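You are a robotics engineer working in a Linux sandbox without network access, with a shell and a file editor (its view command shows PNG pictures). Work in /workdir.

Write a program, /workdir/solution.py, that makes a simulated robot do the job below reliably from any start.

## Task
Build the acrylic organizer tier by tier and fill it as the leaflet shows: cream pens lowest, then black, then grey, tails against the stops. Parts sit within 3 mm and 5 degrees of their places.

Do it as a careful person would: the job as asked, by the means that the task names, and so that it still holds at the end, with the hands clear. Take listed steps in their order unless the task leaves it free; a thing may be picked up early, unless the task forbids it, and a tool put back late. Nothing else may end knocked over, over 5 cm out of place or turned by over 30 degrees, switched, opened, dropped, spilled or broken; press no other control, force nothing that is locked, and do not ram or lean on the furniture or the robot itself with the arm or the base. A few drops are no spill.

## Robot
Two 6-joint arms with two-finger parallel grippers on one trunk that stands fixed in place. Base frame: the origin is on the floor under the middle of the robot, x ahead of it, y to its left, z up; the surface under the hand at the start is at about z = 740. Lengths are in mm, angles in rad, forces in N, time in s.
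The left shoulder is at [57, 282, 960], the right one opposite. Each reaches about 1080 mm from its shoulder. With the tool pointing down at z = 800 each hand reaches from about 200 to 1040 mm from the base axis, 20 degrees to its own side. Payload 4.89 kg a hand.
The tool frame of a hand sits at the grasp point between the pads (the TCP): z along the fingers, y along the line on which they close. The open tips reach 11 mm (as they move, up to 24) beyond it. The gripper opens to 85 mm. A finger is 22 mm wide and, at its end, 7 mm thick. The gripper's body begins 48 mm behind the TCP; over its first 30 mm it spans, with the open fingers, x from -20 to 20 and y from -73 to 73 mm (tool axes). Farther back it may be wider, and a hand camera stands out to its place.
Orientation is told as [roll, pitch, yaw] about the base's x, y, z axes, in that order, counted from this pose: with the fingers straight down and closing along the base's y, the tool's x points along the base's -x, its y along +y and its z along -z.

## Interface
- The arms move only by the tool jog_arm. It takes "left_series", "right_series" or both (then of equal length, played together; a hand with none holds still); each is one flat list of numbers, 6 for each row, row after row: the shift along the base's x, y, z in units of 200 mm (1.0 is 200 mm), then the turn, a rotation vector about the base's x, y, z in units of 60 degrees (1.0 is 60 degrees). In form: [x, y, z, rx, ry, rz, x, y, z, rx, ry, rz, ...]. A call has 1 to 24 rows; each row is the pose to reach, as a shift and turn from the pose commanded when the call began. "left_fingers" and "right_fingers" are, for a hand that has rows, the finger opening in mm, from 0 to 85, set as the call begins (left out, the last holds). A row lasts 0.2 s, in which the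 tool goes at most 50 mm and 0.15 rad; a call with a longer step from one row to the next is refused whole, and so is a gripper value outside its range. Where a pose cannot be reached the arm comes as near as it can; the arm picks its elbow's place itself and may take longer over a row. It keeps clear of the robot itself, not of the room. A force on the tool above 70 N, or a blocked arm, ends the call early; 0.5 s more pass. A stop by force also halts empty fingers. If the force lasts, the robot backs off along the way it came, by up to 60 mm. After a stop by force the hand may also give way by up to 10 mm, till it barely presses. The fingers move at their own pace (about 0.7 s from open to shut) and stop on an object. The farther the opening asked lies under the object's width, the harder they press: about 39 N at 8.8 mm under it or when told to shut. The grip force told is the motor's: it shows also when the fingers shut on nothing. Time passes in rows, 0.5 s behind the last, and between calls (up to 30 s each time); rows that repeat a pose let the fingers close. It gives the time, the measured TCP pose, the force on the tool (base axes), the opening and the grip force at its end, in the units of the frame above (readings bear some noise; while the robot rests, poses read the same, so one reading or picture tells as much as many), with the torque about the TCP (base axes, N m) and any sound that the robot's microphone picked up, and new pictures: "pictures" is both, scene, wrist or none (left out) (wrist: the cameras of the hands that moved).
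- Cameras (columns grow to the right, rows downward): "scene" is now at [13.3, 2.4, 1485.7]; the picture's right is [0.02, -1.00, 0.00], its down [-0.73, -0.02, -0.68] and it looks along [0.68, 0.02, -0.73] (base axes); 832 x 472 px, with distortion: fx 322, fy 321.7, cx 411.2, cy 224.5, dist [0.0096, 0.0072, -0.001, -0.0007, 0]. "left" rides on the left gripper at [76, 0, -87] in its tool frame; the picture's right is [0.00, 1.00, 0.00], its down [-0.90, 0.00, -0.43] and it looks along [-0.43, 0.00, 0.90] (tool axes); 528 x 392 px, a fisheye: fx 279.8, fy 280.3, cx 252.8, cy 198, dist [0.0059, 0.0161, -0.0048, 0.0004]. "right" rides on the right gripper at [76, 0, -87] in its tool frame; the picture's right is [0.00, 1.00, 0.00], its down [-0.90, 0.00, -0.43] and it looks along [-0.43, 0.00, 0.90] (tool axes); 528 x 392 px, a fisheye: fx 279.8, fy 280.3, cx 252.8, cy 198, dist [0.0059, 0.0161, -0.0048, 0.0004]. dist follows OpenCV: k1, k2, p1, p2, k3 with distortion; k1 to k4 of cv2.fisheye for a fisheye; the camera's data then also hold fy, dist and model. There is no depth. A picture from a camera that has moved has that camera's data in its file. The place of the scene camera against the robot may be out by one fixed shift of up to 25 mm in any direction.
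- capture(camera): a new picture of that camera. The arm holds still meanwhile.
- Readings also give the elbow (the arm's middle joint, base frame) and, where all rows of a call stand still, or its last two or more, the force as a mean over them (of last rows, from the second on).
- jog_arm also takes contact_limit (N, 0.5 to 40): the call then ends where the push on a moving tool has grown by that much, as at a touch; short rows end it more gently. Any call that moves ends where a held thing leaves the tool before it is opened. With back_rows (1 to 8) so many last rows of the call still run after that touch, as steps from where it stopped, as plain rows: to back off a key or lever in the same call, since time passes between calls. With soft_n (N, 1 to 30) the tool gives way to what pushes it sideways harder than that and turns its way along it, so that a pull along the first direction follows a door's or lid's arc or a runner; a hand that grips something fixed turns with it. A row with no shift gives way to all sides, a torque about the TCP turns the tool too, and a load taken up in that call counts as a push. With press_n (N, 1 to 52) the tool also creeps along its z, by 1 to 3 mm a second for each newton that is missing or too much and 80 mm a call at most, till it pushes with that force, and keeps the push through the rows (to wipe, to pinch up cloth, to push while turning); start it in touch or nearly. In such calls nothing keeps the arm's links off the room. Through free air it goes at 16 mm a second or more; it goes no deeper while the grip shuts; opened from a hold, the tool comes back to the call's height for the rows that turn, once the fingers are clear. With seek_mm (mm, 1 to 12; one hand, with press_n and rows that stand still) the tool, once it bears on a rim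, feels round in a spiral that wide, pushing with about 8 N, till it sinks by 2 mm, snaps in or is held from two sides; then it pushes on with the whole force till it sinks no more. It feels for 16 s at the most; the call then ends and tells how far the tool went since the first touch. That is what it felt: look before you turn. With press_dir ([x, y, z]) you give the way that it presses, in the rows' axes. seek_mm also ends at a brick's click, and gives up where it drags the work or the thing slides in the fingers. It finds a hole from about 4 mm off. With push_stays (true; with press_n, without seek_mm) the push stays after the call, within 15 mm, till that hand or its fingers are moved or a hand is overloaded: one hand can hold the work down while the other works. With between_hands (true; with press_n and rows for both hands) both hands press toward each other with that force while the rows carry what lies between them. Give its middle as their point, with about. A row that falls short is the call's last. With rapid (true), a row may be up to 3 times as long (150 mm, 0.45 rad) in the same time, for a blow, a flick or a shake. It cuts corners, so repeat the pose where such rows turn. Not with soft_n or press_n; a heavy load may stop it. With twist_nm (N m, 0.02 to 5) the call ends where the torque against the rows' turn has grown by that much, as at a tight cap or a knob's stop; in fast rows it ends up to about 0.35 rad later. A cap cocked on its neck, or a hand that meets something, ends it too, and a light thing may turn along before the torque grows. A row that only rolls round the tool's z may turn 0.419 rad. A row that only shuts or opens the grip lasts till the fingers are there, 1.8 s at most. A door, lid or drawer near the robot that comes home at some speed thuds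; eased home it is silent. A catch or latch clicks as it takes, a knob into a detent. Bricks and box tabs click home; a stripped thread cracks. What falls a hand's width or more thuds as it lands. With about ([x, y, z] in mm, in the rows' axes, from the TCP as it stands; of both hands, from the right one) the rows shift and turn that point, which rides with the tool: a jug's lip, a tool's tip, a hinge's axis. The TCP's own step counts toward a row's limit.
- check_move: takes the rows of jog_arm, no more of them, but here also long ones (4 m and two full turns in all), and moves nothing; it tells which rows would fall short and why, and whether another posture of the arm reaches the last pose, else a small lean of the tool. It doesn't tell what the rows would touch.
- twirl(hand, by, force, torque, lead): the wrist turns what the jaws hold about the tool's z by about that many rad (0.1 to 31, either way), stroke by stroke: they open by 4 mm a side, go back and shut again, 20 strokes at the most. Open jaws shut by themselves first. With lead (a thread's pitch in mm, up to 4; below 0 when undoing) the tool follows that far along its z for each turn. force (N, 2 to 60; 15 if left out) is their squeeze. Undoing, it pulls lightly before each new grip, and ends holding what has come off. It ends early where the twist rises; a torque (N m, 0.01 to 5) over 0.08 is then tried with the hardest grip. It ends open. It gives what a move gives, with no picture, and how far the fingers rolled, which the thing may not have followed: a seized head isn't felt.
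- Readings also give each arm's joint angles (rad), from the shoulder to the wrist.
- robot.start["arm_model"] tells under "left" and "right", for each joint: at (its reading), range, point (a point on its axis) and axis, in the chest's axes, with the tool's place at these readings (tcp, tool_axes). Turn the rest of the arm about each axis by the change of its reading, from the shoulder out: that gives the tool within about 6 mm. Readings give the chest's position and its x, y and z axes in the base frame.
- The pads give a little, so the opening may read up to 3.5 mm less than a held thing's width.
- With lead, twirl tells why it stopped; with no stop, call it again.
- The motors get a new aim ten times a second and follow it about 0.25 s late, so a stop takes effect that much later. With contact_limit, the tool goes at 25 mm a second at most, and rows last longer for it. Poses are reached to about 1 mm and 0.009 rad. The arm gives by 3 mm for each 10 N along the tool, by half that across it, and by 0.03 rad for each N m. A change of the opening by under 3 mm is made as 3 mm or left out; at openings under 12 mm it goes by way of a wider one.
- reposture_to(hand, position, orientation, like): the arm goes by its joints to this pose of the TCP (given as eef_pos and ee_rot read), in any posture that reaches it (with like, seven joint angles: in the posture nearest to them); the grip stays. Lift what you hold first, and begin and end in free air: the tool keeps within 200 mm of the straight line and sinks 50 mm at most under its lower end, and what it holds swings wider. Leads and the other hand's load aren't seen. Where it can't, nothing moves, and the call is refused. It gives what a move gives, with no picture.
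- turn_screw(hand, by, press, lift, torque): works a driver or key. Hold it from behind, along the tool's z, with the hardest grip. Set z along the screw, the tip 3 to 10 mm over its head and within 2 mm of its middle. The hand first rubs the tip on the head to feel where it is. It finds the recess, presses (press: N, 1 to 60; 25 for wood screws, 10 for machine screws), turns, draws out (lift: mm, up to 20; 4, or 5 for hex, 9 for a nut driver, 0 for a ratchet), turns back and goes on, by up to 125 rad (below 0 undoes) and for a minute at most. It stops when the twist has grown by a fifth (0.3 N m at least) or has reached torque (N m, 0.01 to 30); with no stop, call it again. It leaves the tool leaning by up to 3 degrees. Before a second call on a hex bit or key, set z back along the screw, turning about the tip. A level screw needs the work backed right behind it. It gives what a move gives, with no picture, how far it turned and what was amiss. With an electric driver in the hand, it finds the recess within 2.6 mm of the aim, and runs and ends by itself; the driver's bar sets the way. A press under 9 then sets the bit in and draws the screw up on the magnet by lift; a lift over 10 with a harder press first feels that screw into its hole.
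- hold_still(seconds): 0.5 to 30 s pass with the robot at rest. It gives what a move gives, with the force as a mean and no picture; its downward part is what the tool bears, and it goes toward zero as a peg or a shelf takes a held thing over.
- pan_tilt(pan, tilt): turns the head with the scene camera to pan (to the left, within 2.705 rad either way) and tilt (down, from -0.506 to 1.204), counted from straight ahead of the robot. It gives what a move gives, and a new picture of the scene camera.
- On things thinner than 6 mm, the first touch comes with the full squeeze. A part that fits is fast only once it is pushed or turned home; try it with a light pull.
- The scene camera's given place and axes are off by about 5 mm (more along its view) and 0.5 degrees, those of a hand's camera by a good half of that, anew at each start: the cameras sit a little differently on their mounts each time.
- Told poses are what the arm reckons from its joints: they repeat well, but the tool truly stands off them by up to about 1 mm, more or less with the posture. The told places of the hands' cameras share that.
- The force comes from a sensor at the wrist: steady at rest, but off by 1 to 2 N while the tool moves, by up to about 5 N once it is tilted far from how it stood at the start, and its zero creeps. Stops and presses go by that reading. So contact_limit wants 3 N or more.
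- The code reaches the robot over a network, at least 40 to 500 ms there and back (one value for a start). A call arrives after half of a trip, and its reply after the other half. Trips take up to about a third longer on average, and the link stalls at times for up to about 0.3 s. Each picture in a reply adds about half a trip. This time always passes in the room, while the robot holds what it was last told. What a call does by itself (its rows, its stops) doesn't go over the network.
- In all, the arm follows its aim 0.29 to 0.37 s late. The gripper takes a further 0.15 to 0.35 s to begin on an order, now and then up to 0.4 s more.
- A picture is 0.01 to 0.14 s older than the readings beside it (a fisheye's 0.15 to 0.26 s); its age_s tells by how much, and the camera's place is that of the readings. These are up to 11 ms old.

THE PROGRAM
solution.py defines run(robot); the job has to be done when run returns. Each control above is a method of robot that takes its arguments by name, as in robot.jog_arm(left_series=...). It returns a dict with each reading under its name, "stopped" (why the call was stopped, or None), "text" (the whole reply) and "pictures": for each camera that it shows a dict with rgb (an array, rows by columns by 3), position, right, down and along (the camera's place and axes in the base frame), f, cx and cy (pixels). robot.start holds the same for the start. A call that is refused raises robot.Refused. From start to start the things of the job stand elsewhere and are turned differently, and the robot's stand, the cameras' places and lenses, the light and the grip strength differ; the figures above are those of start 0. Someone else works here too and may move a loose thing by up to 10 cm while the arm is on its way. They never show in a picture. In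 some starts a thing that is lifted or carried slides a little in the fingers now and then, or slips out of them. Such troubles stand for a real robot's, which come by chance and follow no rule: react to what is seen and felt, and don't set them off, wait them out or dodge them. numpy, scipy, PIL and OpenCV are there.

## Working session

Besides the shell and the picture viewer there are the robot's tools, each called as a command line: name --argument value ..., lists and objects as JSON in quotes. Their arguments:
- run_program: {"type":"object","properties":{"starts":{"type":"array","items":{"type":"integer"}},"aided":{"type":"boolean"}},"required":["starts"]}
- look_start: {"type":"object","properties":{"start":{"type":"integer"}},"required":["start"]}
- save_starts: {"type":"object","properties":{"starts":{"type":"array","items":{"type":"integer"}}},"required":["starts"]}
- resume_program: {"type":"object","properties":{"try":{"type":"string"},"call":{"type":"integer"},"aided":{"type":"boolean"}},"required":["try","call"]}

Start 0 reads:
clock: 0.0
left_eef_pos: [665.3, 272.7, 1061.8]
left_ee_rot: [0.0, 0.0, 0.0]
left_ft_force: [0.0, 0.0, 0.0]
left_ft_torque: [0.0, 0.0, 0.0]
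left_finger_gap: 85.1
left_finger_force: 0.0
left_joint angles: [0.023, 0.29, 0.0, 1.443, 1.733, 1.571, 0.023]
left_elbow: [180.9, 410.0, 1367.1]
right_eef_pos: [652.6, -349.9, 1049.8]
right_ee_rot: [0.0, 0.0, 0.0]
right_ft_force: [0.0, 0.0, 0.0]
right_ft_torque: [0.0, 0.0, 0.0]
right_finger_gap: 85.1
right_finger_force: 0.1
right_joint angles: [-0.108, 0.234, 0.0, 1.546, 1.78, 1.571, -0.108]
right_elbow: [159.1, -424.1, 1373.0]
chest position: [0.1, 0.0, 959.9]
chest axes: [[1.0, 0.0, 0.0], [0.0, 1.0, 0.0], [0.0, 0.0, 1.0]]
head pan, tilt: [0.024, 0.817]
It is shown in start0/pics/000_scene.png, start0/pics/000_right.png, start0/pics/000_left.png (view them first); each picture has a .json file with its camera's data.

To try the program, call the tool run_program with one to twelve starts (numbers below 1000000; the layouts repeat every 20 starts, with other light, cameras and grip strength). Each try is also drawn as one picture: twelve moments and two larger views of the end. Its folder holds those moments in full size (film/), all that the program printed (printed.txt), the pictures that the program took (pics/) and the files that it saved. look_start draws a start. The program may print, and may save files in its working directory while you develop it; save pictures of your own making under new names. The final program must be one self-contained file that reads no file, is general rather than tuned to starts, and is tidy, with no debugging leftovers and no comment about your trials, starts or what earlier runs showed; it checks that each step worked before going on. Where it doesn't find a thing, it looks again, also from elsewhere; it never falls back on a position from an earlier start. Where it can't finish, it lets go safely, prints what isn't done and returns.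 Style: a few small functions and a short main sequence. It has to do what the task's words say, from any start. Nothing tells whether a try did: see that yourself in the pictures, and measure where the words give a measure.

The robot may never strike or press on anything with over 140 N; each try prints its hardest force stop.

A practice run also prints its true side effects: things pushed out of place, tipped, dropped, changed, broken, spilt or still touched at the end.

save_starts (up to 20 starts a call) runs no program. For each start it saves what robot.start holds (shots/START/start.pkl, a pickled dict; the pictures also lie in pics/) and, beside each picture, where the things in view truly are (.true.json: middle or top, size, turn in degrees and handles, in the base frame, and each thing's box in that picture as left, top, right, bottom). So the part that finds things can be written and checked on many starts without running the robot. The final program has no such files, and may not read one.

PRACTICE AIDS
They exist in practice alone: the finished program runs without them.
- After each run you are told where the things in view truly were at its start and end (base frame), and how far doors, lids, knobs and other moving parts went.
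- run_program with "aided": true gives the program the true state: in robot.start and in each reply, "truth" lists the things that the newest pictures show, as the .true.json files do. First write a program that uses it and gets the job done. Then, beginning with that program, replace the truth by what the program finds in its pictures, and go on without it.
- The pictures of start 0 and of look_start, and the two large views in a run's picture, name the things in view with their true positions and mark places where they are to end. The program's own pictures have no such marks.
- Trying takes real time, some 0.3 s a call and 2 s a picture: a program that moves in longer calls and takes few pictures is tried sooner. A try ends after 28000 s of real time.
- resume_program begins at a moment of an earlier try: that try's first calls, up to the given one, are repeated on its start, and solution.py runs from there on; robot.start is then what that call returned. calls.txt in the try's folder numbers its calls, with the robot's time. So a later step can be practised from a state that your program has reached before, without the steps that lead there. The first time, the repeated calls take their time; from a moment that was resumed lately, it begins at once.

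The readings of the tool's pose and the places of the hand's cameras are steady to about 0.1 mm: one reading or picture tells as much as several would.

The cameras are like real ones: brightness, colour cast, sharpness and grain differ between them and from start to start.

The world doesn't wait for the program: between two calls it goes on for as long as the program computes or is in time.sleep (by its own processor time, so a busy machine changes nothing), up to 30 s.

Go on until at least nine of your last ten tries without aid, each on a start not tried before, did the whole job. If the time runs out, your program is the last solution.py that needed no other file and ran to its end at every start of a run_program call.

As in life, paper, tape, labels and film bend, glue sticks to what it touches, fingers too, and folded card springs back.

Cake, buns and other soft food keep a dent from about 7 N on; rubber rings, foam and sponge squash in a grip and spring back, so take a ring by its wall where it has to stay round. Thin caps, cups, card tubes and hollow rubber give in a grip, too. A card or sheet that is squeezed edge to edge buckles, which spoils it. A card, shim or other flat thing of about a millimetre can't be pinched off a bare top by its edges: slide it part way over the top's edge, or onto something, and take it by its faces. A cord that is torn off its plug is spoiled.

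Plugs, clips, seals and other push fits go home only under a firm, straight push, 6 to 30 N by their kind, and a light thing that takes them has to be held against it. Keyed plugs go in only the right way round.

```bash
cd /workdir; ls -laR . | head -50; for f in start0/pics/*.json; do echo $f; cat $f; echo; done; nproc; free -g; python3 -V; python3 -c "import cv2, scipy, numpy; print(cv2.__version__, scipy.__version__, numpy.__version__)"
```

```text
.:
total 16
drwxr-xr-x  4 agent agent 4096 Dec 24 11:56 .
drwxr-xr-x 22 root  root  4096 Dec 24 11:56 ..
drwxr-xr-x  2 agent agent 4096 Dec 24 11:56 pics
drwxr-xr-x  3 agent agent 4096 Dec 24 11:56 start0

./pics:
total 8
drwxr-xr-x 2 agent agent 4096 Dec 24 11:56 .
drwxr-xr-x 4 agent agent 4096 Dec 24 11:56 ..

./start0:
total 12
drwxr-xr-x 3 agent agent 4096 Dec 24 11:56 .
drwxr-xr-x 4 agent agent 4096 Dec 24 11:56 ..
drwxr-xr-x 2 agent agent 4096 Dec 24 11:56 pics

./start0/pics:
total 1160
drwxr-xr-x 2 agent agent   4096 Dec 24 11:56 .
drwxr-xr-x 3 agent agent   4096 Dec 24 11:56 ..
-rw-r--r-- 1 agent agent    270 Jan  1  1970 000_left.json
-rw-r--r-- 1 agent agent 309236 Jan  1  1970 000_left.png
-rw-r--r-- 1 agent agent    272 Jan  1  1970 000_right.json
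-rw-r--r-- 1 agent agent 345278 Jan  1  1970 000_right.png
-rw-r--r-- 1 agent agent    271 Jan  1  1970 000_scene.json
-rw-r--r-- 1 agent agent 504184 Jan  1  1970 000_scene.png
start0/pics/000_left.json
{"position": [589.4, 273.3, 1147.6], "right": [0.0003, 1.0, -0.0011], "down": [0.9026, 0.0001, 0.4304], "along": [0.4304, -0.0011, -0.9026], "f": 279.8, "cx": 252.8, "cy": 198.0, "fy": 280.3, "dist": [0.0059, 0.0161, -0.0048, 0.0004], "model": "fisheye", "age_s": 0.198}
start0/pics/000_right.json
{"position": [575.5, -349.5, 1136.6], "right": [0.0008, 1.0, -0.0005], "down": [0.9026, -0.0005, 0.4305], "along": [0.4305, -0.0007, -0.9026], "f": 279.8, "cx": 252.8, "cy": 198.0, "fy": 280.3, "dist": [0.0059, 0.0161, -0.0048, 0.0004], "model": "fisheye", "age_s": 0.222}
start0/pics/000_scene.json
{"position": [13.3, 2.4, 1485.7], "right": [0.0246, -0.9997, 0.0], "down": [-0.7289, -0.0179, -0.6844], "along": [0.6842, 0.0168, -0.7291], "f": 322.0, "cx": 411.2, "cy": 224.5, "fy": 321.7, "dist": [0.0096, 0.0072, -0.001, -0.0007, 0], "model": "radial", "age_s": 0.043}
2
               total        used        free      shared  buff/cache   available
Mem:               3           0           3           0           0           3
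Swap:              0           0           0
Python 3.13.15
4.12.0 1.16.1 2.3.5
```

View /workdir/start0/pics/000_scene.png

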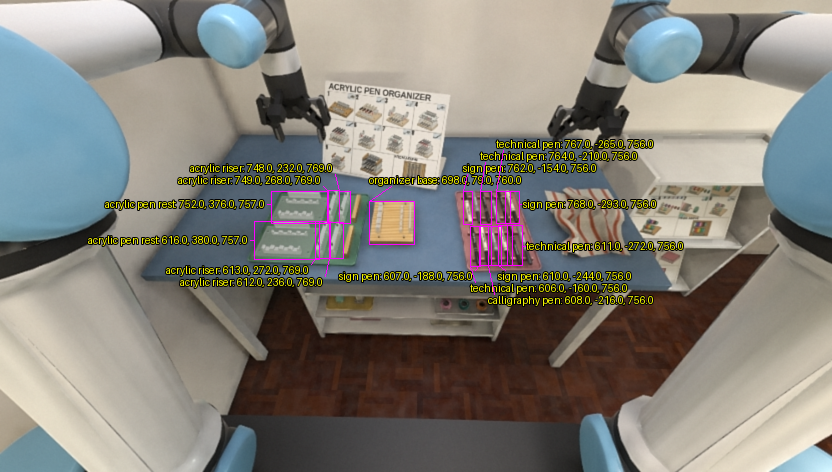

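View /workdir/start0/pics/000_right.png

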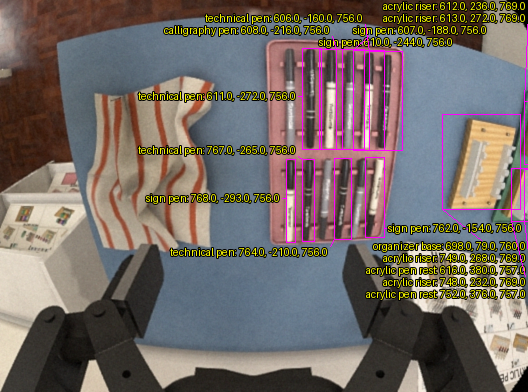

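View /workdir/start0/pics/000_left.png

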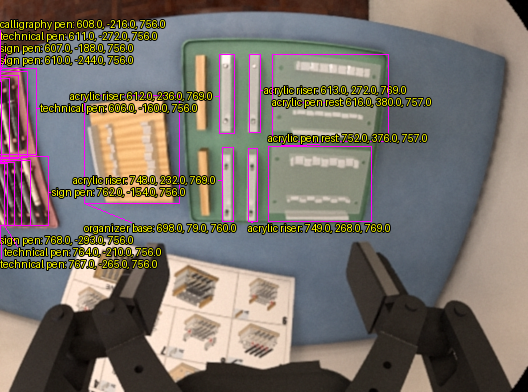

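save_starts --starts '[0,1,2,3,4,5,6,7,8,9,10,11,12,13,14,15,16,17,18,19]'

```text
shots/0: start.pkl, pics/000_scene.true.json, pics/000_right.true.json, pics/000_left.true.json
shots/1: start.pkl, pics/000_scene.true.json, pics/000_right.true.json, pics/000_left.true.json
shots/2: start.pkl, pics/000_scene.true.json, pics/000_right.true.json, pics/000_left.true.json
shots/3: start.pkl, pics/000_scene.true.json, pics/000_right.true.json, pics/000_left.true.json
shots/4: start.pkl, pics/000_scene.true.json, pics/000_right.true.json, pics/000_left.true.json
shots/5: start.pkl, pics/000_scene.true.json, pics/000_right.true.json, pics/000_left.true.json
shots/6: start.pkl, pics/000_scene.true.json, pics/000_right.true.json, pics/000_left.true.json
shots/7: start.pkl, pics/000_scene.true.json, pics/000_right.true.json, pics/000_left.true.json
shots/8: start.pkl, pics/000_scene.true.json, pics/000_right.true.json, pics/000_left.true.json
shots/9: start.pkl, pics/000_scene.true.json, pics/000_right.true.json, pics/000_left.true.json
shots/10: start.pkl, pics/000_scene.true.json, pics/000_right.true.json, pics/000_left.true.json
shots/11: start.pkl, pics/000_scene.true.json, pics/000_right.true.json, pics/000_left.true.json
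shots/12: start.pkl, pics/000_scene.true.json, pics/000_right.true.json, pics/000_left.true.json
shots/13: start.pkl, pics/000_scene.true.json, pics/000_right.true.json, pics/000_left.true.json
shots/14: start.pkl, pics/000_scene.true.json, pics/000_right.true.json, pics/000_left.true.json
shots/15: start.pkl, pics/000_scene.true.json, pics/000_right.true.json, pics/000_left.true.json
shots/16: start.pkl, pics/000_scene.true.json, pics/000_right.true.json, pics/000_left.true.json
shots/17: start.pkl, pics/000_scene.true.json, pics/000_right.true.json, pics/000_left.true.json
shots/18: start.pkl, pics/000_scene.true.json, pics/000_right.true.json, pics/000_left.true.json
shots/19: start.pkl, pics/000_scene.true.json, pics/000_right.true.json, pics/000_left.true.json
```

```bash
cd /workdir; ls -R shots | head -40; cat shots/0/pics/*scene*.true.json
```

```text
shots:
0
1
10
11
12
13
14
15
16
17
18
19
2
3
4
5
6
7
8
9

shots/0:
pics
start.pkl

shots/0/pics:
000_left.json
000_left.png
000_left.true.json
000_right.json
000_right.png
000_right.true.json
000_scene.json
000_scene.png
000_scene.true.json

shots/1:
pics
start.pkl
{"time_s": 0.0, "things": [{"name": "organizer base", "centre": [698.0, 79.0, 760.0], "size": [168.0, 126.0, 40.0], "yaw": -180.0, "tilt": 0, "foot_top_z": [740.0, 780.0], "box": [369, 201, 414, 244]}, {"name": "sign pen", "centre": [610.0, -244.0, 756.0], "size": [12.0, 12.0, 138.0], "yaw": 92.0, "tilt": 90, "foot_top_z": [750.0, 762.0], "box": [498, 225, 512, 265]}, {"name": "sign pen", "centre": [762.0, -154.0, 756.0], "size": [12.0, 12.0, 138.0], "yaw": -88.0, "tilt": 90, "foot_top_z": [750.0, 762.0], "box": [463, 191, 472, 224]}, {"name": "sign pen", "centre": [768.0, -293.0, 756.0], "size": [12.0, 12.0, 138.0], "yaw": 92.0, "tilt": 90, "foot_top_z":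 [750.0, 762.0], "box": [505, 191, 519, 223]}, {"name": "sign pen", "centre": [607.0, -188.0, 756.0], "size": [12.0, 12.0, 138.0], "yaw": 92.0, "tilt": 90, "foot_top_z": [750.0, 762.0], "box": [479, 226, 491, 265]}, {"name": "acrylic riser", "centre": [613.0, 272.0, 769.0], "size": [12.0, 104.0, 50.0], "yaw": -91.0, "tilt": 0, "foot_top_z": [744.0, 794.0], "box": [315, 221, 330, 258]}, {"name": "acrylic riser", "centre": [749.0, 268.0, 769.0], "size": [12.0, 104.0, 50.0], "yaw": -91.0, "tilt": 0, "foot_top_z": [744.0, 794.0], "box": [327, 190, 339, 222]}, {"name": "acrylic pen rest", "centre": [616.0, 380.0, 757.0], "size": [158.0, 112.0, 26.0], "yaw": -91.0, "tilt": 0, "foot_top_z": [744.0, 770.0], "box": [254, 221, 319, 259]}, {"name": "technical pen", "centre": [606.0, -160.0, 756.0], "size": [12.0, 12.0, 138.0], "yaw": 92.0, "tilt": 90, "foot_top_z": [750.0, 762.0], "box": [470, 226, 480, 266]}, {"name": "technical pen", "centre": [764.0, -210.0, 756.0], "size": [12.0, 12.0, 138.0], "yaw": 92.0, "tilt": 90, "foot_top_z": [750.0, 762.0], "box": [480, 191, 491, 224]}, {"name": "technical pen", "centre": [611.0, -272.0, 756.0], "size": [12.0, 12.0, 138.0], "yaw": -88.0, "tilt": 90, "foot_top_z": [750.0, 762.0], "box": [507, 225, 522, 265]}, {"name": "technical pen", "centre": [767.0, -265.0, 756.0], "size": [12.0, 12.0, 138.0], "yaw": 92.0, "tilt": 90, "foot_top_z": [750.0, 762.0], "box": [496, 191, 510, 223]}, {"name": "acrylic riser", "centre": [612.0, 236.0, 769.0], "size": [12.0, 104.0, 50.0], "yaw": -91.0, "tilt": 0, "foot_top_z": [744.0, 794.0], "box": [329, 222, 343, 258]}, {"name": "acrylic riser", "centre": [748.0, 232.0, 769.0], "size": [12.0, 104.0, 50.0], "yaw": -91.0, "tilt": 0, "foot_top_z": [744.0, 794.0], "box": [339, 191, 350, 223]}, {"name": "acrylic pen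 rest", "centre": [752.0, 376.0, 757.0], "size": [158.0, 112.0, 26.0], "yaw": -91.0, "tilt": 0, "foot_top_z": [744.0, 770.0], "box": [271, 191, 328, 223]}, {"name": "calligraphy pen", "centre": [608.0, -216.0, 756.0], "size": [12.0, 12.0, 138.0], "yaw": 92.0, "tilt": 90, "foot_top_z": [750.0, 762.0], "box": [488, 226, 501, 265]}]}
```

```bash
cd /workdir; python3 -c "
import pickle
d=pickle.load(open('shots/0/start.pkl','rb'))
for k,v in d.items():
    if k=='pictures':
        for c,p in v.items(): print(c,{kk:(vv if kk!='rgb' else vv.shape) for kk,vv in p.items()})
    else: print(k,repr(v))
"
python3 -c "
import json
for s in range(20):
    seen={}
    for c in ['scene','left','right']:
        for t in json.load(open(f'shots/{s}/pics/000_{c}.true.json'))['things']:
            seen[(t['name'],tuple(t['centre']))]=t
    print('---',s)
    for k,t in sorted(seen.items()):
        if 'pen' in t['name'] and 'rest' not in t['name']: continue
        print('  ',t['name'],t['centre'],t['size'],t['yaw'],t['tilt'],t['foot_top_z'])
    print('  ',[(t['name'][:4],t['centre'],t['yaw'],t['size'][0],t['size'][2]) for k,t in sorted(seen.items()) if 'pen' in t['name'] and 'rest' not in t['name']])
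"
```

```text
stopped None
text 'clock: 0.0\nleft_eef_pos: [665.3, 272.7, 1061.8]\nleft_ee_rot: [0.0, 0.0, 0.0]\nleft_ft_force: [0.0, 0.0, 0.0]\nleft_ft_torque: [0.0, 0.0, 0.0]\nleft_finger_gap: 85.1\nleft_finger_force: 0.0\nleft_joint angles: [0.023, 0.29, 0.0, 1.443, 1.733, 1.571, 0.023]\nleft_elbow: [180.9, 410.0, 1367.1]\nright_eef_pos: [652.6, -349.9, 1049.8]\nright_ee_rot: [0.0, 0.0, 0.0]\nright_ft_force: [0.0, 0.0, 0.0]\nright_ft_torque: [0.0, 0.0, 0.0]\nright_finger_gap: 85.1\nright_finger_force: 0.1\nright_joint angles: [-0.108, 0.234, 0.0, 1.546, 1.78, 1.571, -0.108]\nright_elbow: [159.1, -424.1, 1373.0]\nchest position: [0.1, 0.0, 959.9]\nchest axes: [[1.0, 0.0, 0.0], [0.0, 1.0, 0.0], [0.0, 0.0, 1.0]]\nhead pan, tilt: [0.024, 0.817]'
clock 0.0
left_eef_pos [665.3, 272.7, 1061.8]
left_ee_rot [0.0, 0.0, 0.0]
left_ft_force [0.0, 0.0, 0.0]
left_ft_torque [0.0, 0.0, 0.0]
left_finger_gap 85.1
left_finger_force 0.0
left_joint angles [0.023, 0.29, 0.0, 1.443, 1.733, 1.571, 0.023]
left_elbow [180.9, 410.0, 1367.1]
right_eef_pos [652.6, -349.9, 1049.8]
right_ee_rot [0.0, 0.0, 0.0]
right_ft_force [0.0, 0.0, 0.0]
right_ft_torque [0.0, 0.0, 0.0]
right_finger_gap 85.1
right_finger_force 0.1
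right_joint angles [-0.108, 0.234, 0.0, 1.546, 1.78, 1.571, -0.108]
right_elbow [159.1, -424.1, 1373.0]
chest position [0.1, 0.0, 959.9]
chest axes [[1.0, 0.0, 0.0], [0.0, 1.0, 0.0], [0.0, 0.0, 1.0]]
head pan, tilt [0.024, 0.817]
scene {'position': array([  13.3,    2.4, 1485.7]), 'right': array([ 0.0246, -0.9997,  0.    ]), 'down': array([-0.7289, -0.0179, -0.6844]), 'along': array([ 0.6842,  0.0168, -0.7291]), 'f': 322.0, 'cx': 411.2, 'cy': 224.5, 'fy': 321.7, 'dist': array([ 0.0096,  0.0072, -0.001 , -0.0007,  0.    ]), 'model': 'radial', 'age_s': 0.043, 'rgb': (472, 832, 3)}
right {'position': array([ 575.5, -349.5, 1136.6]), 'right': array([ 8.e-04,  1.e+00, -5.e-04]), 'down': array([ 9.026e-01, -5.000e-04,  4.305e-01]), 'along': array([ 4.305e-01, -7.000e-04, -9.026e-01]), 'f': 279.8, 'cx': 252.8, 'cy': 198.0, 'fy': 280.3, 'dist': array([ 0.0059,  0.0161, -0.0048,  0.0004]), 'model': 'fisheye', 'age_s': 0.222, 'rgb': (392, 528, 3)}
left {'position': array([ 589.4,  273.3, 1147.6]), 'right': array([ 3.0e-04,  1.0e+00, -1.1e-03]), 'down': array([9.026e-01, 1.000e-04, 4.304e-01]), 'along': array([ 0.4304, -0.0011, -0.9026]), 'f': 279.8, 'cx': 252.8, 'cy': 198.0, 'fy': 280.3, 'dist': array([ 0.0059,  0.0161, -0.0048,  0.0004]), 'model': 'fisheye', 'age_s': 0.198, 'rgb': (392, 528, 3)}
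arm_model {'left': {'at': [0.02217, 0.29025, 0.0, 1.44304, 1.73241, 1.57062, 0.02234], 'range': [[-2.96706, 2.96706], [-1.65806, 1.95477], [0.0, 0.0], [0.03491, 2.86234], [-1.15192, 4.76475], [-2.96706, 2.96706], [-3.05433, 3.05433]], 'point': [[60.0, 420.0, 0.0], [57.0, 282.0, 0.0], [57.0, 282.0, 0.0], [181.5, 410.3, 407.2], [568.2, 401.8, 343.8], [565.4, 274.8, 343.8], [665.3, 272.6, 243.7]], 'axis': [[0.0, 0.0, -1.0], [0.0221, 0.9998, 0.0], [0.0, 0.0, 0.0], [0.0221, 0.9998, 0.0], [-0.0221, -0.9998, 0.0], [0.9998, -0.0221, -0.0008], [0.0008, 0.0001, 1.0]], 'slides': [False, False, False, False, False, False, False], 'tcp': [665.2, 272.6, 101.7], 'tool_axes': [[-1.0, -0.0002, 0.0008], [-0.0002, 1.0, -0.0001], [-0.0008, -0.0001, -1.0]]}, 'right': {'at': [-0.10908, 0.23353, 0.0, 1.54689, 1.77971, 1.5708, -0.10891], 'range': [[-2.96706, 2.96706], [-1.65806, 1.95477], [0.0, 0.0], [0.03491, 2.86234], [-1.15192, 4.76475], [-2.96706, 2.96706], [-3.05433, 3.05433]], 'point': [[60.0, -420.0, 0.0], [75.0, -282.8, 0.0], [75.0, -282.8, 0.0], [158.5, -423.8, 413.5], [539.7, -465.5, 331.9], [553.5, -339.2, 331.9], [652.8, -350.1, 231.8]], 'axis': [[0.0, 0.0, 1.0], [0.1088, 0.9941, 0.0], [0.0, 0.0, 0.0], [0.1088, 0.9941, 0.0], [-0.1088, -0.9941, 0.0], [-0.9941, 0.1088, 0.0007], [-0.0007, 0.0, -1.0]], 'slides': [False, False, False, False, False, False, False], 'tcp': [652.7, -350.1, 89.8], 'tool_axes': [[-1.0, 0.0001, 0.0007], [0.0001, 1.0, 0.0], [-0.0007, 0.0, -1.0]]}}
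--- 0
   acrylic pen rest [616.0, 380.0, 757.0] [158.0, 112.0, 26.0] -91.0 0 [744.0, 770.0]
   acrylic pen rest [752.0, 376.0, 757.0] [158.0, 112.0, 26.0] -91.0 0 [744.0, 770.0]
   acrylic riser [612.0, 236.0, 769.0] [12.0, 104.0, 50.0] -91.0 0 [744.0, 794.0]
   acrylic riser [613.0, 272.0, 769.0] [12.0, 104.0, 50.0] -91.0 0 [744.0, 794.0]
   acrylic riser [748.0, 232.0, 769.0] [12.0, 104.0, 50.0] -91.0 0 [744.0, 794.0]
   acrylic riser [749.0, 268.0, 769.0] [12.0, 104.0, 50.0] -91.0 0 [744.0, 794.0]
   organizer base [698.0, 79.0, 760.0] [168.0, 126.0, 40.0] -180.0 0 [740.0, 780.0]
   [('call', [608.0, -216.0, 756.0], 92.0, 12.0, 138.0), ('sign', [607.0, -188.0, 756.0], 92.0, 12.0, 138.0), ('sign', [610.0, -244.0, 756.0], 92.0, 12.0, 138.0), ('sign', [762.0, -154.0, 756.0], -88.0, 12.0, 138.0), ('sign', [768.0, -293.0, 756.0], 92.0, 12.0, 138.0), ('tech', [606.0, -160.0, 756.0], 92.0, 12.0, 138.0), ('tech', [611.0, -272.0, 756.0], -88.0, 12.0, 138.0), ('tech', [764.0, -210.0, 756.0], 92.0, 12.0, 138.0), ('tech', [767.0, -265.0, 756.0], 92.0, 12.0, 138.0)]
--- 1
   acrylic pen rest [481.0, 519.0, 757.0] [158.0, 112.0, 26.0] -89.0 0 [744.0, 770.0]
   acrylic pen rest [617.0, 520.0, 757.0] [158.0, 112.0, 26.0] -89.0 0 [744.0, 770.0]
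   acrylic riser [482.0, 411.0, 769.0] [12.0, 104.0, 50.0] -89.0 0 [744.0, 794.0]
   acrylic riser [483.0, 375.0, 769.0] [12.0, 104.0, 50.0] -89.0 0 [744.0, 794.0]
   acrylic riser [618.0, 412.0, 769.0] [12.0, 104.0, 50.0] -89.0 0 [744.0, 794.0]
   acrylic riser [619.0, 376.0, 769.0] [12.0, 104.0, 50.0] -89.0 0 [744.0, 794.0]
   organizer base [506.0, 180.0, 760.0] [168.0, 126.0, 40.0] 23.0 0 [740.0, 780.0]
   [('call', [451.0, -103.0, 756.0], 87.0, 12.0, 138.0), ('sign', [450.0, -131.0, 756.0], 87.0, 12.0, 138.0), ('sign', [453.0, -75.0, 756.0], 87.0, 12.0, 138.0), ('sign', [602.0, -196.0, 756.0], 87.0, 12.0, 138.0), ('sign', [610.0, -56.0, 756.0], -93.0, 12.0, 138.0), ('tech', [448.0, -159.0, 756.0], -93.0, 12.0, 138.0), ('tech', [455.0, -47.0, 756.0], 87.0, 12.0, 138.0), ('tech', [604.0, -168.0, 756.0], 87.0, 12.0, 138.0), ('tech', [607.0, -112.0, 756.0], 87.0, 12.0, 138.0)]
--- 2
   acrylic pen rest [539.0, 472.0, 757.0] [158.0, 112.0, 26.0] -90.0 0 [744.0, 770.0]
   acrylic pen rest [675.0, 471.0, 757.0] [158.0, 112.0, 26.0] -90.0 0 [744.0, 770.0]
   acrylic riser [539.0, 328.0, 769.0] [12.0, 104.0, 50.0] -90.0 0 [744.0, 794.0]
   acrylic riser [539.0, 364.0, 769.0] [12.0, 104.0, 50.0] -90.0 0 [744.0, 794.0]
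   acrylic riser [675.0, 327.0, 769.0] [12.0, 104.0, 50.0] -90.0 0 [744.0, 794.0]
   acrylic riser [675.0, 363.0, 769.0] [12.0, 104.0, 50.0] -90.0 0 [744.0, 794.0]
   organizer base [587.0, 101.0, 760.0] [168.0, 126.0, 40.0] -104.0 0 [740.0, 780.0]
   [('call', [511.0, -116.0, 756.0], 82.0, 12.0, 138.0), ('sign', [508.0, -144.0, 756.0], 82.0, 12.0, 138.0), ('sign', [515.0, -88.0, 756.0], 82.0, 12.0, 138.0), ('sign', [655.0, -220.0, 756.0], 82.0, 12.0, 138.0), ('sign', [674.0, -82.0, 756.0], -98.0, 12.0, 138.0), ('tech', [504.0, -172.0, 756.0], -98.0, 12.0, 138.0), ('tech', [519.0, -61.0, 756.0], 82.0, 12.0, 138.0), ('tech', [658.0, -193.0, 756.0], 82.0, 12.0, 138.0), ('tech', [666.0, -137.0, 756.0], 82.0, 12.0, 138.0)]
--- 3
   acrylic pen rest [465.0, 484.0, 757.0] [158.0, 112.0, 26.0] -95.0 0 [744.0, 770.0]
   acrylic pen rest [601.0, 472.0, 757.0] [158.0, 112.0, 26.0] -95.0 0 [744.0, 770.0]
   acrylic riser [452.0, 341.0, 769.0] [12.0, 104.0, 50.0] -95.0 0 [744.0, 794.0]
   acrylic riser [456.0, 377.0, 769.0] [12.0, 104.0, 50.0] -95.0 0 [744.0, 794.0]
   acrylic riser [588.0, 329.0, 769.0] [12.0, 104.0, 50.0] -95.0 0 [744.0, 794.0]
   acrylic riser [591.0, 364.0, 769.0] [12.0, 104.0, 50.0] -95.0 0 [744.0, 794.0]
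   organizer base [476.0, 123.0, 760.0] [168.0, 126.0, 40.0] -76.0 0 [740.0, 780.0]
   [('call', [454.0, -141.0, 756.0], 86.0, 12.0, 138.0), ('sign', [452.0, -169.0, 756.0], 86.0, 12.0, 138.0), ('sign', [456.0, -113.0, 756.0], 86.0, 12.0, 138.0), ('sign', [603.0, -236.0, 756.0], 86.0, 12.0, 138.0), ('sign', [613.0, -96.0, 756.0], -94.0, 12.0, 138.0), ('tech', [450.0, -197.0, 756.0], -94.0, 12.0, 138.0), ('tech', [458.0, -85.0, 756.0], 86.0, 12.0, 138.0), ('tech', [605.0, -208.0, 756.0], 86.0, 12.0, 138.0), ('tech', [609.0, -152.0, 756.0], 86.0, 12.0, 138.0)]
--- 4
   acrylic pen rest [427.0, 325.0, 757.0] [158.0, 112.0, 26.0] -90.0 0 [744.0, 770.0]
   acrylic pen rest [563.0, 325.0, 757.0] [158.0, 112.0, 26.0] -90.0 0 [744.0, 770.0]
   acrylic riser [427.0, 181.0, 769.0] [12.0, 104.0, 50.0] -90.0 0 [744.0, 794.0]
   acrylic riser [427.0, 217.0, 769.0] [12.0, 104.0, 50.0] -90.0 0 [744.0, 794.0]
   acrylic riser [563.0, 181.0, 769.0] [12.0, 104.0, 50.0] -90.0 0 [744.0, 794.0]
   acrylic riser [563.0, 217.0, 769.0] [12.0, 104.0, 50.0] -90.0 0 [744.0, 794.0]
   organizer base [463.0, -33.0, 760.0] [168.0, 126.0, 40.0] -34.0 0 [740.0, 780.0]
   [('call', [406.0, -297.0, 756.0], 89.0, 12.0, 138.0), ('sign', [405.0, -325.0, 756.0], 89.0, 12.0, 138.0), ('sign', [406.0, -269.0, 756.0], 89.0, 12.0, 138.0), ('sign', [561.0, -383.0, 756.0], 89.0, 12.0, 138.0), ('sign', [562.0, -243.0, 756.0], -91.0, 12.0, 138.0), ('tech', [405.0, -353.0, 756.0], -91.0, 12.0, 138.0), ('tech', [406.0, -241.0, 756.0], 89.0, 12.0, 138.0), ('tech', [561.0, -355.0, 756.0], 89.0, 12.0, 138.0), ('tech', [562.0, -299.0, 756.0], 89.0, 12.0, 138.0)]
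--- 5
   acrylic pen rest [537.0, 467.0, 757.0] [158.0, 112.0, 26.0] -87.0 0 [744.0, 770.0]
   acrylic pen rest [673.0, 474.0, 757.0] [158.0, 112.0, 26.0] -87.0 0 [744.0, 770.0]
   acrylic riser [542.0, 360.0, 769.0] [12.0, 104.0, 50.0] -87.0 0 [744.0, 794.0]
   acrylic riser [544.0, 324.0, 769.0] [12.0, 104.0, 50.0] -87.0 0 [744.0, 794.0]
   acrylic riser [678.0, 367.0, 769.0] [12.0, 104.0, 50.0] -87.0 0 [744.0, 794.0]
   acrylic riser [680.0, 331.0, 769.0] [12.0, 104.0, 50.0] -87.0 0 [744.0, 794.0]
   organizer base [666.0, 118.0, 760.0] [168.0, 126.0, 40.0] -5.0 0 [740.0, 780.0]
   [('call', [512.0, -147.0, 756.0], 89.0, 12.0, 138.0), ('sign', [511.0, -175.0, 756.0], 89.0, 12.0, 138.0), ('sign', [512.0, -119.0, 756.0], 89.0, 12.0, 138.0), ('sign', [666.0, -234.0, 756.0], 89.0, 12.0, 138.0), ('sign', [669.0, -94.0, 756.0], -91.0, 12.0, 138.0), ('tech', [510.0, -203.0, 756.0], -91.0, 12.0, 138.0), ('tech', [513.0, -91.0, 756.0], 89.0, 12.0, 138.0), ('tech', [666.0, -206.0, 756.0], 89.0, 12.0, 138.0), ('tech', [668.0, -150.0, 756.0], 89.0, 12.0, 138.0)]
--- 6
   acrylic pen rest [527.0, 475.0, 757.0] [158.0, 112.0, 26.0] -90.0 0 [744.0, 770.0]
   acrylic pen rest [663.0, 475.0, 757.0] [158.0, 112.0, 26.0] -90.0 0 [744.0, 770.0]
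   acrylic riser [527.0, 331.0, 769.0] [12.0, 104.0, 50.0] -90.0 0 [744.0, 794.0]
   acrylic riser [527.0, 367.0, 769.0] [12.0, 104.0, 50.0] -90.0 0 [744.0, 794.0]
   acrylic riser [663.0, 331.0, 769.0] [12.0, 104.0, 50.0] -90.0 0 [744.0, 794.0]
   acrylic riser [663.0, 367.0, 769.0] [12.0, 104.0, 50.0] -90.0 0 [744.0, 794.0]
   organizer base [568.0, 161.0, 760.0] [168.0, 126.0, 40.0] -90.0 0 [740.0, 780.0]
   [('call', [498.0, -120.0, 756.0], 90.0, 12.0, 138.0), ('sign', [498.0, -148.0, 756.0], 90.0, 12.0, 138.0), ('sign', [498.0, -92.0, 756.0], 90.0, 12.0, 138.0), ('sign', [654.0, -63.0, 756.0], -90.0, 12.0, 138.0), ('sign', [655.0, -203.0, 756.0], 90.0, 12.0, 138.0), ('tech', [498.0, -64.0, 756.0], 90.0, 12.0, 138.0), ('tech', [499.0, -176.0, 756.0], -90.0, 12.0, 138.0), ('tech', [654.0, -119.0, 756.0], 90.0, 12.0, 138.0), ('tech', [655.0, -175.0, 756.0], 90.0, 12.0, 138.0)]
--- 7
   acrylic pen rest [511.0, 316.0, 757.0] [158.0, 112.0, 26.0] -87.0 0 [744.0, 770.0]
   acrylic pen rest [647.0, 324.0, 757.0] [158.0, 112.0, 26.0] -87.0 0 [744.0, 770.0]
   acrylic riser [517.0, 208.0, 769.0] [12.0, 104.0, 50.0] -87.0 0 [744.0, 794.0]
   acrylic riser [519.0, 172.0, 769.0] [12.0, 104.0, 50.0] -87.0 0 [744.0, 794.0]
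   acrylic riser [653.0, 216.0, 769.0] [12.0, 104.0, 50.0] -87.0 0 [744.0, 794.0]
   acrylic riser [655.0, 180.0, 769.0] [12.0, 104.0, 50.0] -87.0 0 [744.0, 794.0]
   organizer base [640.0, -13.0, 760.0] [168.0, 126.0, 40.0] -105.0 0 [740.0, 780.0]
   [('call', [515.0, -281.0, 756.0], 88.0, 12.0, 138.0), ('sign', [514.0, -309.0, 756.0], 88.0, 12.0, 138.0), ('sign', [516.0, -253.0, 756.0], 88.0, 12.0, 138.0), ('sign', [668.0, -371.0, 756.0], 88.0, 12.0, 138.0), ('sign', [673.0, -231.0, 756.0], -92.0, 12.0, 138.0), ('tech', [513.0, -337.0, 756.0], -92.0, 12.0, 138.0), ('tech', [517.0, -225.0, 756.0], 88.0, 12.0, 138.0), ('tech', [669.0, -343.0, 756.0], 88.0, 12.0, 138.0), ('tech', [671.0, -287.0, 756.0], 88.0, 12.0, 138.0)]
--- 8
   acrylic pen rest [533.0, 326.0, 757.0] [158.0, 112.0, 26.0] -91.0 0 [744.0, 770.0]
   acrylic pen rest [669.0, 324.0, 757.0] [158.0, 112.0, 26.0] -91.0 0 [744.0, 770.0]
   acrylic riser [531.0, 182.0, 769.0] [12.0, 104.0, 50.0] -91.0 0 [744.0, 794.0]
   acrylic riser [531.0, 218.0, 769.0] [12.0, 104.0, 50.0] -91.0 0 [744.0, 794.0]
   acrylic riser [667.0, 180.0, 769.0] [12.0, 104.0, 50.0] -91.0 0 [744.0, 794.0]
   acrylic riser [667.0, 216.0, 769.0] [12.0, 104.0, 50.0] -91.0 0 [744.0, 794.0]
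   organizer base [566.0, -19.0, 760.0] [168.0, 126.0, 40.0] -175.0 0 [740.0, 780.0]
   [('call', [513.0, -284.0, 756.0], 89.0, 12.0, 138.0), ('sign', [512.0, -312.0, 756.0], 89.0, 12.0, 138.0), ('sign', [513.0, -256.0, 756.0], 89.0, 12.0, 138.0), ('sign', [667.0, -371.0, 756.0], 89.0, 12.0, 138.0), ('sign', [670.0, -232.0, 756.0], -91.0, 12.0, 138.0), ('tech', [512.0, -340.0, 756.0], -91.0, 12.0, 138.0), ('tech', [514.0, -228.0, 756.0], 89.0, 12.0, 138.0), ('tech', [668.0, -343.0, 756.0], 89.0, 12.0, 138.0), ('tech', [669.0, -288.0, 756.0], 89.0, 12.0, 138.0)]
--- 9
   acrylic pen rest [427.0, 475.0, 757.0] [158.0, 112.0, 26.0] -90.0 0 [744.0, 770.0]
   acrylic pen rest [563.0, 475.0, 757.0] [158.0, 112.0, 26.0] -90.0 0 [744.0, 770.0]
   acrylic riser [427.0, 331.0, 769.0] [12.0, 104.0, 50.0] -90.0 0 [744.0, 794.0]
   acrylic riser [427.0, 367.0, 769.0] [12.0, 104.0, 50.0] -90.0 0 [744.0, 794.0]
   acrylic riser [563.0, 331.0, 769.0] [12.0, 104.0, 50.0] -90.0 0 [744.0, 794.0]
   acrylic riser [563.0, 367.0, 769.0] [12.0, 104.0, 50.0] -90.0 0 [744.0, 794.0]
   organizer base [562.0, 151.0, 760.0] [168.0, 126.0, 40.0] -105.0 0 [740.0, 780.0]
   [('call', [406.0, -168.0, 756.0], 97.0, 12.0, 138.0), ('sign', [403.0, -140.0, 756.0], 97.0, 12.0, 138.0), ('sign', [409.0, -196.0, 756.0], 97.0, 12.0, 138.0), ('sign', [554.0, -94.0, 756.0], -83.0, 12.0, 138.0), ('sign', [571.0, -233.0, 756.0], 97.0, 12.0, 138.0), ('tech', [399.0, -112.0, 756.0], 97.0, 12.0, 138.0), ('tech', [413.0, -224.0, 756.0], -83.0, 12.0, 138.0), ('tech', [561.0, -150.0, 756.0], 97.0, 12.0, 138.0), ('tech', [568.0, -205.0, 756.0], 97.0, 12.0, 138.0)]
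--- 10
   acrylic pen rest [477.0, 389.0, 757.0] [158.0, 112.0, 26.0] -97.0 0 [744.0, 770.0]
   acrylic pen rest [612.0, 371.0, 757.0] [158.0, 112.0, 26.0] -97.0 0 [744.0, 770.0]
   acrylic riser [459.0, 246.0, 769.0] [12.0, 104.0, 50.0] -97.0 0 [744.0, 794.0]
   acrylic riser [464.0, 281.0, 769.0] [12.0, 104.0, 50.0] -97.0 0 [744.0, 794.0]
   acrylic riser [594.0, 229.0, 769.0] [12.0, 104.0, 50.0] -97.0 0 [744.0, 794.0]
   acrylic riser [599.0, 264.0, 769.0] [12.0, 104.0, 50.0] -97.0 0 [744.0, 794.0]
   organizer base [479.0, 64.0, 760.0] [168.0, 126.0, 40.0] 7.0 0 [740.0, 780.0]
   [('call', [469.0, -254.0, 756.0], 92.0, 12.0, 138.0), ('sign', [468.0, -226.0, 756.0], 92.0, 12.0, 138.0), ('sign', [470.0, -282.0, 756.0], 92.0, 12.0, 138.0), ('sign', [623.0, -193.0, 756.0], -88.0, 12.0, 138.0), ('sign', [627.0, -333.0, 756.0], 92.0, 12.0, 138.0), ('tech', [467.0, -198.0, 756.0], 92.0, 12.0, 138.0), ('tech', [471.0, -310.0, 756.0], -88.0, 12.0, 138.0), ('tech', [624.0, -249.0, 756.0], 92.0, 12.0, 138.0), ('tech', [626.0, -305.0, 756.0], 92.0, 12.0, 138.0)]
--- 11
   acrylic pen rest [478.0, 428.0, 757.0] [158.0, 112.0, 26.0] -93.0 0 [744.0, 770.0]
   acrylic pen rest [614.0, 422.0, 757.0] [158.0, 112.0, 26.0] -93.0 0 [744.0, 770.0]
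   acrylic riser [472.0, 284.0, 769.0] [12.0, 104.0, 50.0] -93.0 0 [744.0, 794.0]
   acrylic riser [473.0, 320.0, 769.0] [12.0, 104.0, 50.0] -93.0 0 [744.0, 794.0]
   acrylic riser [607.0, 278.0, 769.0] [12.0, 104.0, 50.0] -93.0 0 [744.0, 794.0]
   acrylic riser [609.0, 314.0, 769.0] [12.0, 104.0, 50.0] -93.0 0 [744.0, 794.0]
   organizer base [571.0, 57.0, 760.0] [168.0, 126.0, 40.0] 119.0 0 [740.0, 780.0]
   [('call', [470.0, -161.0, 756.0], 89.0, 12.0, 138.0), ('sign', [470.0, -189.0, 756.0], 89.0, 12.0, 138.0), ('sign', [470.0, -133.0, 756.0], 89.0, 12.0, 138.0), ('sign', [625.0, -248.0, 756.0], 89.0, 12.0, 138.0), ('sign', [627.0, -108.0, 756.0], -91.0, 12.0, 138.0), ('tech', [469.0, -217.0, 756.0], -91.0, 12.0, 138.0), ('tech', [471.0, -105.0, 756.0], 89.0, 12.0, 138.0), ('tech', [625.0, -220.0, 756.0], 89.0, 12.0, 138.0), ('tech', [626.0, -164.0, 756.0], 89.0, 12.0, 138.0)]
--- 12
   acrylic pen rest [461.0, 417.0, 757.0] [158.0, 112.0, 26.0] -96.0 0 [744.0, 770.0]
   acrylic pen rest [596.0, 402.0, 757.0] [158.0, 112.0, 26.0] -96.0 0 [744.0, 770.0]
   acrylic riser [446.0, 273.0, 769.0] [12.0, 104.0, 50.0] -96.0 0 [744.0, 794.0]
   acrylic riser [449.0, 309.0, 769.0] [12.0, 104.0, 50.0] -96.0 0 [744.0, 794.0]
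   acrylic riser [581.0, 259.0, 769.0] [12.0, 104.0, 50.0] -96.0 0 [744.0, 794.0]
   acrylic riser [585.0, 295.0, 769.0] [12.0, 104.0, 50.0] -96.0 0 [744.0, 794.0]
   organizer base [539.0, 38.0, 760.0] [168.0, 126.0, 40.0] 19.0 0 [740.0, 780.0]
   [('call', [472.0, -167.0, 756.0], 90.0, 12.0, 138.0), ('sign', [472.0, -195.0, 756.0], 90.0, 12.0, 138.0), ('sign', [472.0, -139.0, 756.0], 90.0, 12.0, 138.0), ('sign', [627.0, -252.0, 756.0], 90.0, 12.0, 138.0), ('sign', [628.0, -112.0, 756.0], -90.0, 12.0, 138.0), ('tech', [472.0, -223.0, 756.0], -90.0, 12.0, 138.0), ('tech', [472.0, -111.0, 756.0], 90.0, 12.0, 138.0), ('tech', [628.0, -224.0, 756.0], 90.0, 12.0, 138.0), ('tech', [628.0, -168.0, 756.0], 90.0, 12.0, 138.0)]
--- 13
   acrylic pen rest [524.0, 464.0, 757.0] [158.0, 112.0, 26.0] -87.0 0 [744.0, 770.0]
   acrylic pen rest [660.0, 472.0, 757.0] [158.0, 112.0, 26.0] -87.0 0 [744.0, 770.0]
   acrylic riser [531.0, 357.0, 769.0] [12.0, 104.0, 50.0] -87.0 0 [744.0, 794.0]
   acrylic riser [533.0, 321.0, 769.0] [12.0, 104.0, 50.0] -87.0 0 [744.0, 794.0]
   acrylic riser [666.0, 364.0, 769.0] [12.0, 104.0, 50.0] -87.0 0 [744.0, 794.0]
   acrylic riser [668.0, 329.0, 769.0] [12.0, 104.0, 50.0] -87.0 0 [744.0, 794.0]
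   organizer base [541.0, 113.0, 760.0] [168.0, 126.0, 40.0] 88.0 0 [740.0, 780.0]
   [('call', [502.0, -116.0, 756.0], 89.0, 12.0, 138.0), ('sign', [502.0, -144.0, 756.0], 89.0, 12.0, 138.0), ('sign', [502.0, -88.0, 756.0], 89.0, 12.0, 138.0), ('sign', [657.0, -202.0, 756.0], 89.0, 12.0, 138.0), ('sign', [659.0, -62.0, 756.0], -91.0, 12.0, 138.0), ('tech', [501.0, -172.0, 756.0], -91.0, 12.0, 138.0), ('tech', [503.0, -60.0, 756.0], 89.0, 12.0, 138.0), ('tech', [657.0, -174.0, 756.0], 89.0, 12.0, 138.0), ('tech', [658.0, -118.0, 756.0], 89.0, 12.0, 138.0)]
--- 14
   acrylic pen rest [480.0, 379.0, 757.0] [158.0, 112.0, 26.0] -93.0 0 [744.0, 770.0]
   acrylic pen rest [616.0, 373.0, 757.0] [158.0, 112.0, 26.0] -93.0 0 [744.0, 770.0]
   acrylic riser [474.0, 235.0, 769.0] [12.0, 104.0, 50.0] -93.0 0 [744.0, 794.0]
   acrylic riser [476.0, 271.0, 769.0] [12.0, 104.0, 50.0] -93.0 0 [744.0, 794.0]
   acrylic riser [610.0, 229.0, 769.0] [12.0, 104.0, 50.0] -93.0 0 [744.0, 794.0]
   acrylic riser [611.0, 265.0, 769.0] [12.0, 104.0, 50.0] -93.0 0 [744.0, 794.0]
   organizer base [525.0, -22.0, 760.0] [168.0, 126.0, 40.0] -166.0 0 [740.0, 780.0]
   [('call', [463.0, -242.0, 756.0], 91.0, 12.0, 138.0), ('sign', [463.0, -214.0, 756.0], 91.0, 12.0, 138.0), ('sign', [464.0, -270.0, 756.0], 91.0, 12.0, 138.0), ('sign', [618.0, -183.0, 756.0], -89.0, 12.0, 138.0), ('sign', [620.0, -323.0, 756.0], 91.0, 12.0, 138.0), ('tech', [462.0, -186.0, 756.0], 91.0, 12.0, 138.0), ('tech', [464.0, -298.0, 756.0], -89.0, 12.0, 138.0), ('tech', [619.0, -239.0, 756.0], 91.0, 12.0, 138.0), ('tech', [620.0, -295.0, 756.0], 91.0, 12.0, 138.0)]
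--- 15
   acrylic pen rest [472.0, 328.0, 757.0] [158.0, 112.0, 26.0] -93.0 0 [744.0, 770.0]
   acrylic pen rest [608.0, 321.0, 757.0] [158.0, 112.0, 26.0] -93.0 0 [744.0, 770.0]
   acrylic riser [465.0, 184.0, 769.0] [12.0, 104.0, 50.0] -93.0 0 [744.0, 794.0]
   acrylic riser [467.0, 220.0, 769.0] [12.0, 104.0, 50.0] -93.0 0 [744.0, 794.0]
   acrylic riser [601.0, 177.0, 769.0] [12.0, 104.0, 50.0] -93.0 0 [744.0, 794.0]
   acrylic riser [603.0, 213.0, 769.0] [12.0, 104.0, 50.0] -93.0 0 [744.0, 794.0]
   organizer base [620.0, -52.0, 760.0] [168.0, 126.0, 40.0] 175.0 0 [740.0, 780.0]
   [('call', [472.0, -275.0, 756.0], 90.0, 12.0, 138.0), ('sign', [472.0, -303.0, 756.0], 90.0, 12.0, 138.0), ('sign', [472.0, -247.0, 756.0], 90.0, 12.0, 138.0), ('sign', [628.0, -218.0, 756.0], -90.0, 12.0, 138.0), ('sign', [629.0, -358.0, 756.0], 90.0, 12.0, 138.0), ('tech', [472.0, -331.0, 756.0], -90.0, 12.0, 138.0), ('tech', [472.0, -219.0, 756.0], 90.0, 12.0, 138.0), ('tech', [628.0, -330.0, 756.0], 90.0, 12.0, 138.0), ('tech', [628.0, -274.0, 756.0], 90.0, 12.0, 138.0)]
--- 16
   acrylic pen rest [551.0, 417.0, 757.0] [158.0, 112.0, 26.0] -86.0 0 [744.0, 770.0]
   acrylic pen rest [686.0, 426.0, 757.0] [158.0, 112.0, 26.0] -86.0 0 [744.0, 770.0]
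   acrylic riser [558.0, 309.0, 769.0] [12.0, 104.0, 50.0] -86.0 0 [744.0, 794.0]
   acrylic riser [561.0, 273.0, 769.0] [12.0, 104.0, 50.0] -86.0 0 [744.0, 794.0]
   acrylic riser [694.0, 319.0, 769.0] [12.0, 104.0, 50.0] -86.0 0 [744.0, 794.0]
   acrylic riser [696.0, 283.0, 769.0] [12.0, 104.0, 50.0] -86.0 0 [744.0, 794.0]
   organizer base [644.0, 68.0, 760.0] [168.0, 126.0, 40.0] -22.0 0 [740.0, 780.0]
   [('call', [564.0, -156.0, 756.0], 85.0, 12.0, 138.0), ('sign', [561.0, -184.0, 756.0], 85.0, 12.0, 138.0), ('sign', [566.0, -128.0, 756.0], 85.0, 12.0, 138.0), ('sign', [711.0, -255.0, 756.0], 85.0, 12.0, 138.0), ('sign', [724.0, -115.0, 756.0], -95.0, 12.0, 138.0), ('tech', [559.0, -212.0, 756.0], -95.0, 12.0, 138.0), ('tech', [569.0, -101.0, 756.0], 85.0, 12.0, 138.0), ('tech', [714.0, -227.0, 756.0], 85.0, 12.0, 138.0), ('tech', [719.0, -171.0, 756.0], 85.0, 12.0, 138.0)]
--- 17
   acrylic pen rest [620.0, 416.0, 757.0] [158.0, 112.0, 26.0] -86.0 0 [744.0, 770.0]
   acrylic pen rest [755.0, 426.0, 757.0] [158.0, 112.0, 26.0] -86.0 0 [744.0, 770.0]
   acrylic riser [627.0, 309.0, 769.0] [12.0, 104.0, 50.0] -86.0 0 [744.0, 794.0]
   acrylic riser [630.0, 273.0, 769.0] [12.0, 104.0, 50.0] -86.0 0 [744.0, 794.0]
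   acrylic riser [763.0, 318.0, 769.0] [12.0, 104.0, 50.0] -86.0 0 [744.0, 794.0]
   acrylic riser [766.0, 282.0, 769.0] [12.0, 104.0, 50.0] -86.0 0 [744.0, 794.0]
   organizer base [616.0, 74.0, 760.0] [168.0, 126.0, 40.0] 137.0 0 [740.0, 780.0]
   [('call', [622.0, -158.0, 756.0], 90.0, 12.0, 138.0), ('sign', [622.0, -186.0, 756.0], 90.0, 12.0, 138.0), ('sign', [622.0, -130.0, 756.0], 90.0, 12.0, 138.0), ('sign', [778.0, -242.0, 756.0], 90.0, 12.0, 138.0), ('sign', [778.0, -102.0, 756.0], -90.0, 12.0, 138.0), ('tech', [622.0, -214.0, 756.0], -90.0, 12.0, 138.0), ('tech', [622.0, -102.0, 756.0], 90.0, 12.0, 138.0), ('tech', [778.0, -214.0, 756.0], 90.0, 12.0, 138.0), ('tech', [778.0, -158.0, 756.0], 90.0, 12.0, 138.0)]
--- 18
   acrylic pen rest [563.0, 525.0, 757.0] [158.0, 112.0, 26.0] -94.0 0 [744.0, 770.0]
   acrylic pen rest [699.0, 516.0, 757.0] [158.0, 112.0, 26.0] -94.0 0 [744.0, 770.0]
   acrylic riser [554.0, 381.0, 769.0] [12.0, 104.0, 50.0] -94.0 0 [744.0, 794.0]
   acrylic riser [556.0, 417.0, 769.0] [12.0, 104.0, 50.0] -94.0 0 [744.0, 794.0]
   acrylic riser [690.0, 373.0, 769.0] [12.0, 104.0, 50.0] -94.0 0 [744.0, 794.0]
   acrylic riser [692.0, 409.0, 769.0] [12.0, 104.0, 50.0] -94.0 0 [744.0, 794.0]
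   organizer base [695.0, 167.0, 760.0] [168.0, 126.0, 40.0] 149.0 0 [740.0, 780.0]
   [('call', [549.0, -95.0, 756.0], 90.0, 12.0, 138.0), ('sign', [549.0, -123.0, 756.0], 90.0, 12.0, 138.0), ('sign', [549.0, -67.0, 756.0], 90.0, 12.0, 138.0), ('sign', [704.0, -181.0, 756.0], 90.0, 12.0, 138.0), ('sign', [705.0, -41.0, 756.0], -90.0, 12.0, 138.0), ('tech', [549.0, -151.0, 756.0], -90.0, 12.0, 138.0), ('tech', [549.0, -39.0, 756.0], 90.0, 12.0, 138.0), ('tech', [705.0, -153.0, 756.0], 90.0, 12.0, 138.0), ('tech', [705.0, -97.0, 756.0], 90.0, 12.0, 138.0)]
--- 19
   acrylic pen rest [527.0, 525.0, 757.0] [158.0, 112.0, 26.0] -90.0 0 [744.0, 770.0]
   acrylic pen rest [663.0, 525.0, 757.0] [158.0, 112.0, 26.0] -90.0 0 [744.0, 770.0]
   acrylic riser [527.0, 381.0, 769.0] [12.0, 104.0, 50.0] -90.0 0 [744.0, 794.0]
   acrylic riser [527.0, 417.0, 769.0] [12.0, 104.0, 50.0] -90.0 0 [744.0, 794.0]
   acrylic riser [663.0, 381.0, 769.0] [12.0, 104.0, 50.0] -90.0 0 [744.0, 794.0]
   acrylic riser [663.0, 417.0, 769.0] [12.0, 104.0, 50.0] -90.0 0 [744.0, 794.0]
   organizer base [561.0, 198.0, 760.0] [168.0, 126.0, 40.0] -172.0 0 [740.0, 780.0]
   [('call', [502.0, -72.0, 756.0], 89.0, 12.0, 138.0), ('sign', [501.0, -100.0, 756.0], 89.0, 12.0, 138.0), ('sign', [502.0, -44.0, 756.0], 89.0, 12.0, 138.0), ('sign', [657.0, -157.0, 756.0], 89.0, 12.0, 138.0), ('sign', [658.0, -17.0, 756.0], -91.0, 12.0, 138.0), ('tech', [501.0, -128.0, 756.0], -91.0, 12.0, 138.0), ('tech', [502.0, -16.0, 756.0], 89.0, 12.0, 138.0), ('tech', [657.0, -129.0, 756.0], 89.0, 12.0, 138.0), ('tech', [658.0, -73.0, 756.0], 89.0, 12.0, 138.0)]
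```

```bash
cd /workdir; mkdir -p v; python3 -c "
import cv2,numpy as np
for g in range(2):
    ims=[cv2.imread(f'shots/{s}/pics/000_scene.png')[40:330,116:716] for s in range(g*10,g*10+10)]
    ims+= [ims[0]*0]*2
    cv2.imwrite(f'v/sc{g}.png',np.vstack([np.hstack(ims[i*3:i*3+3]) for i in range(4)]))
"
```

```text
(no output)
```

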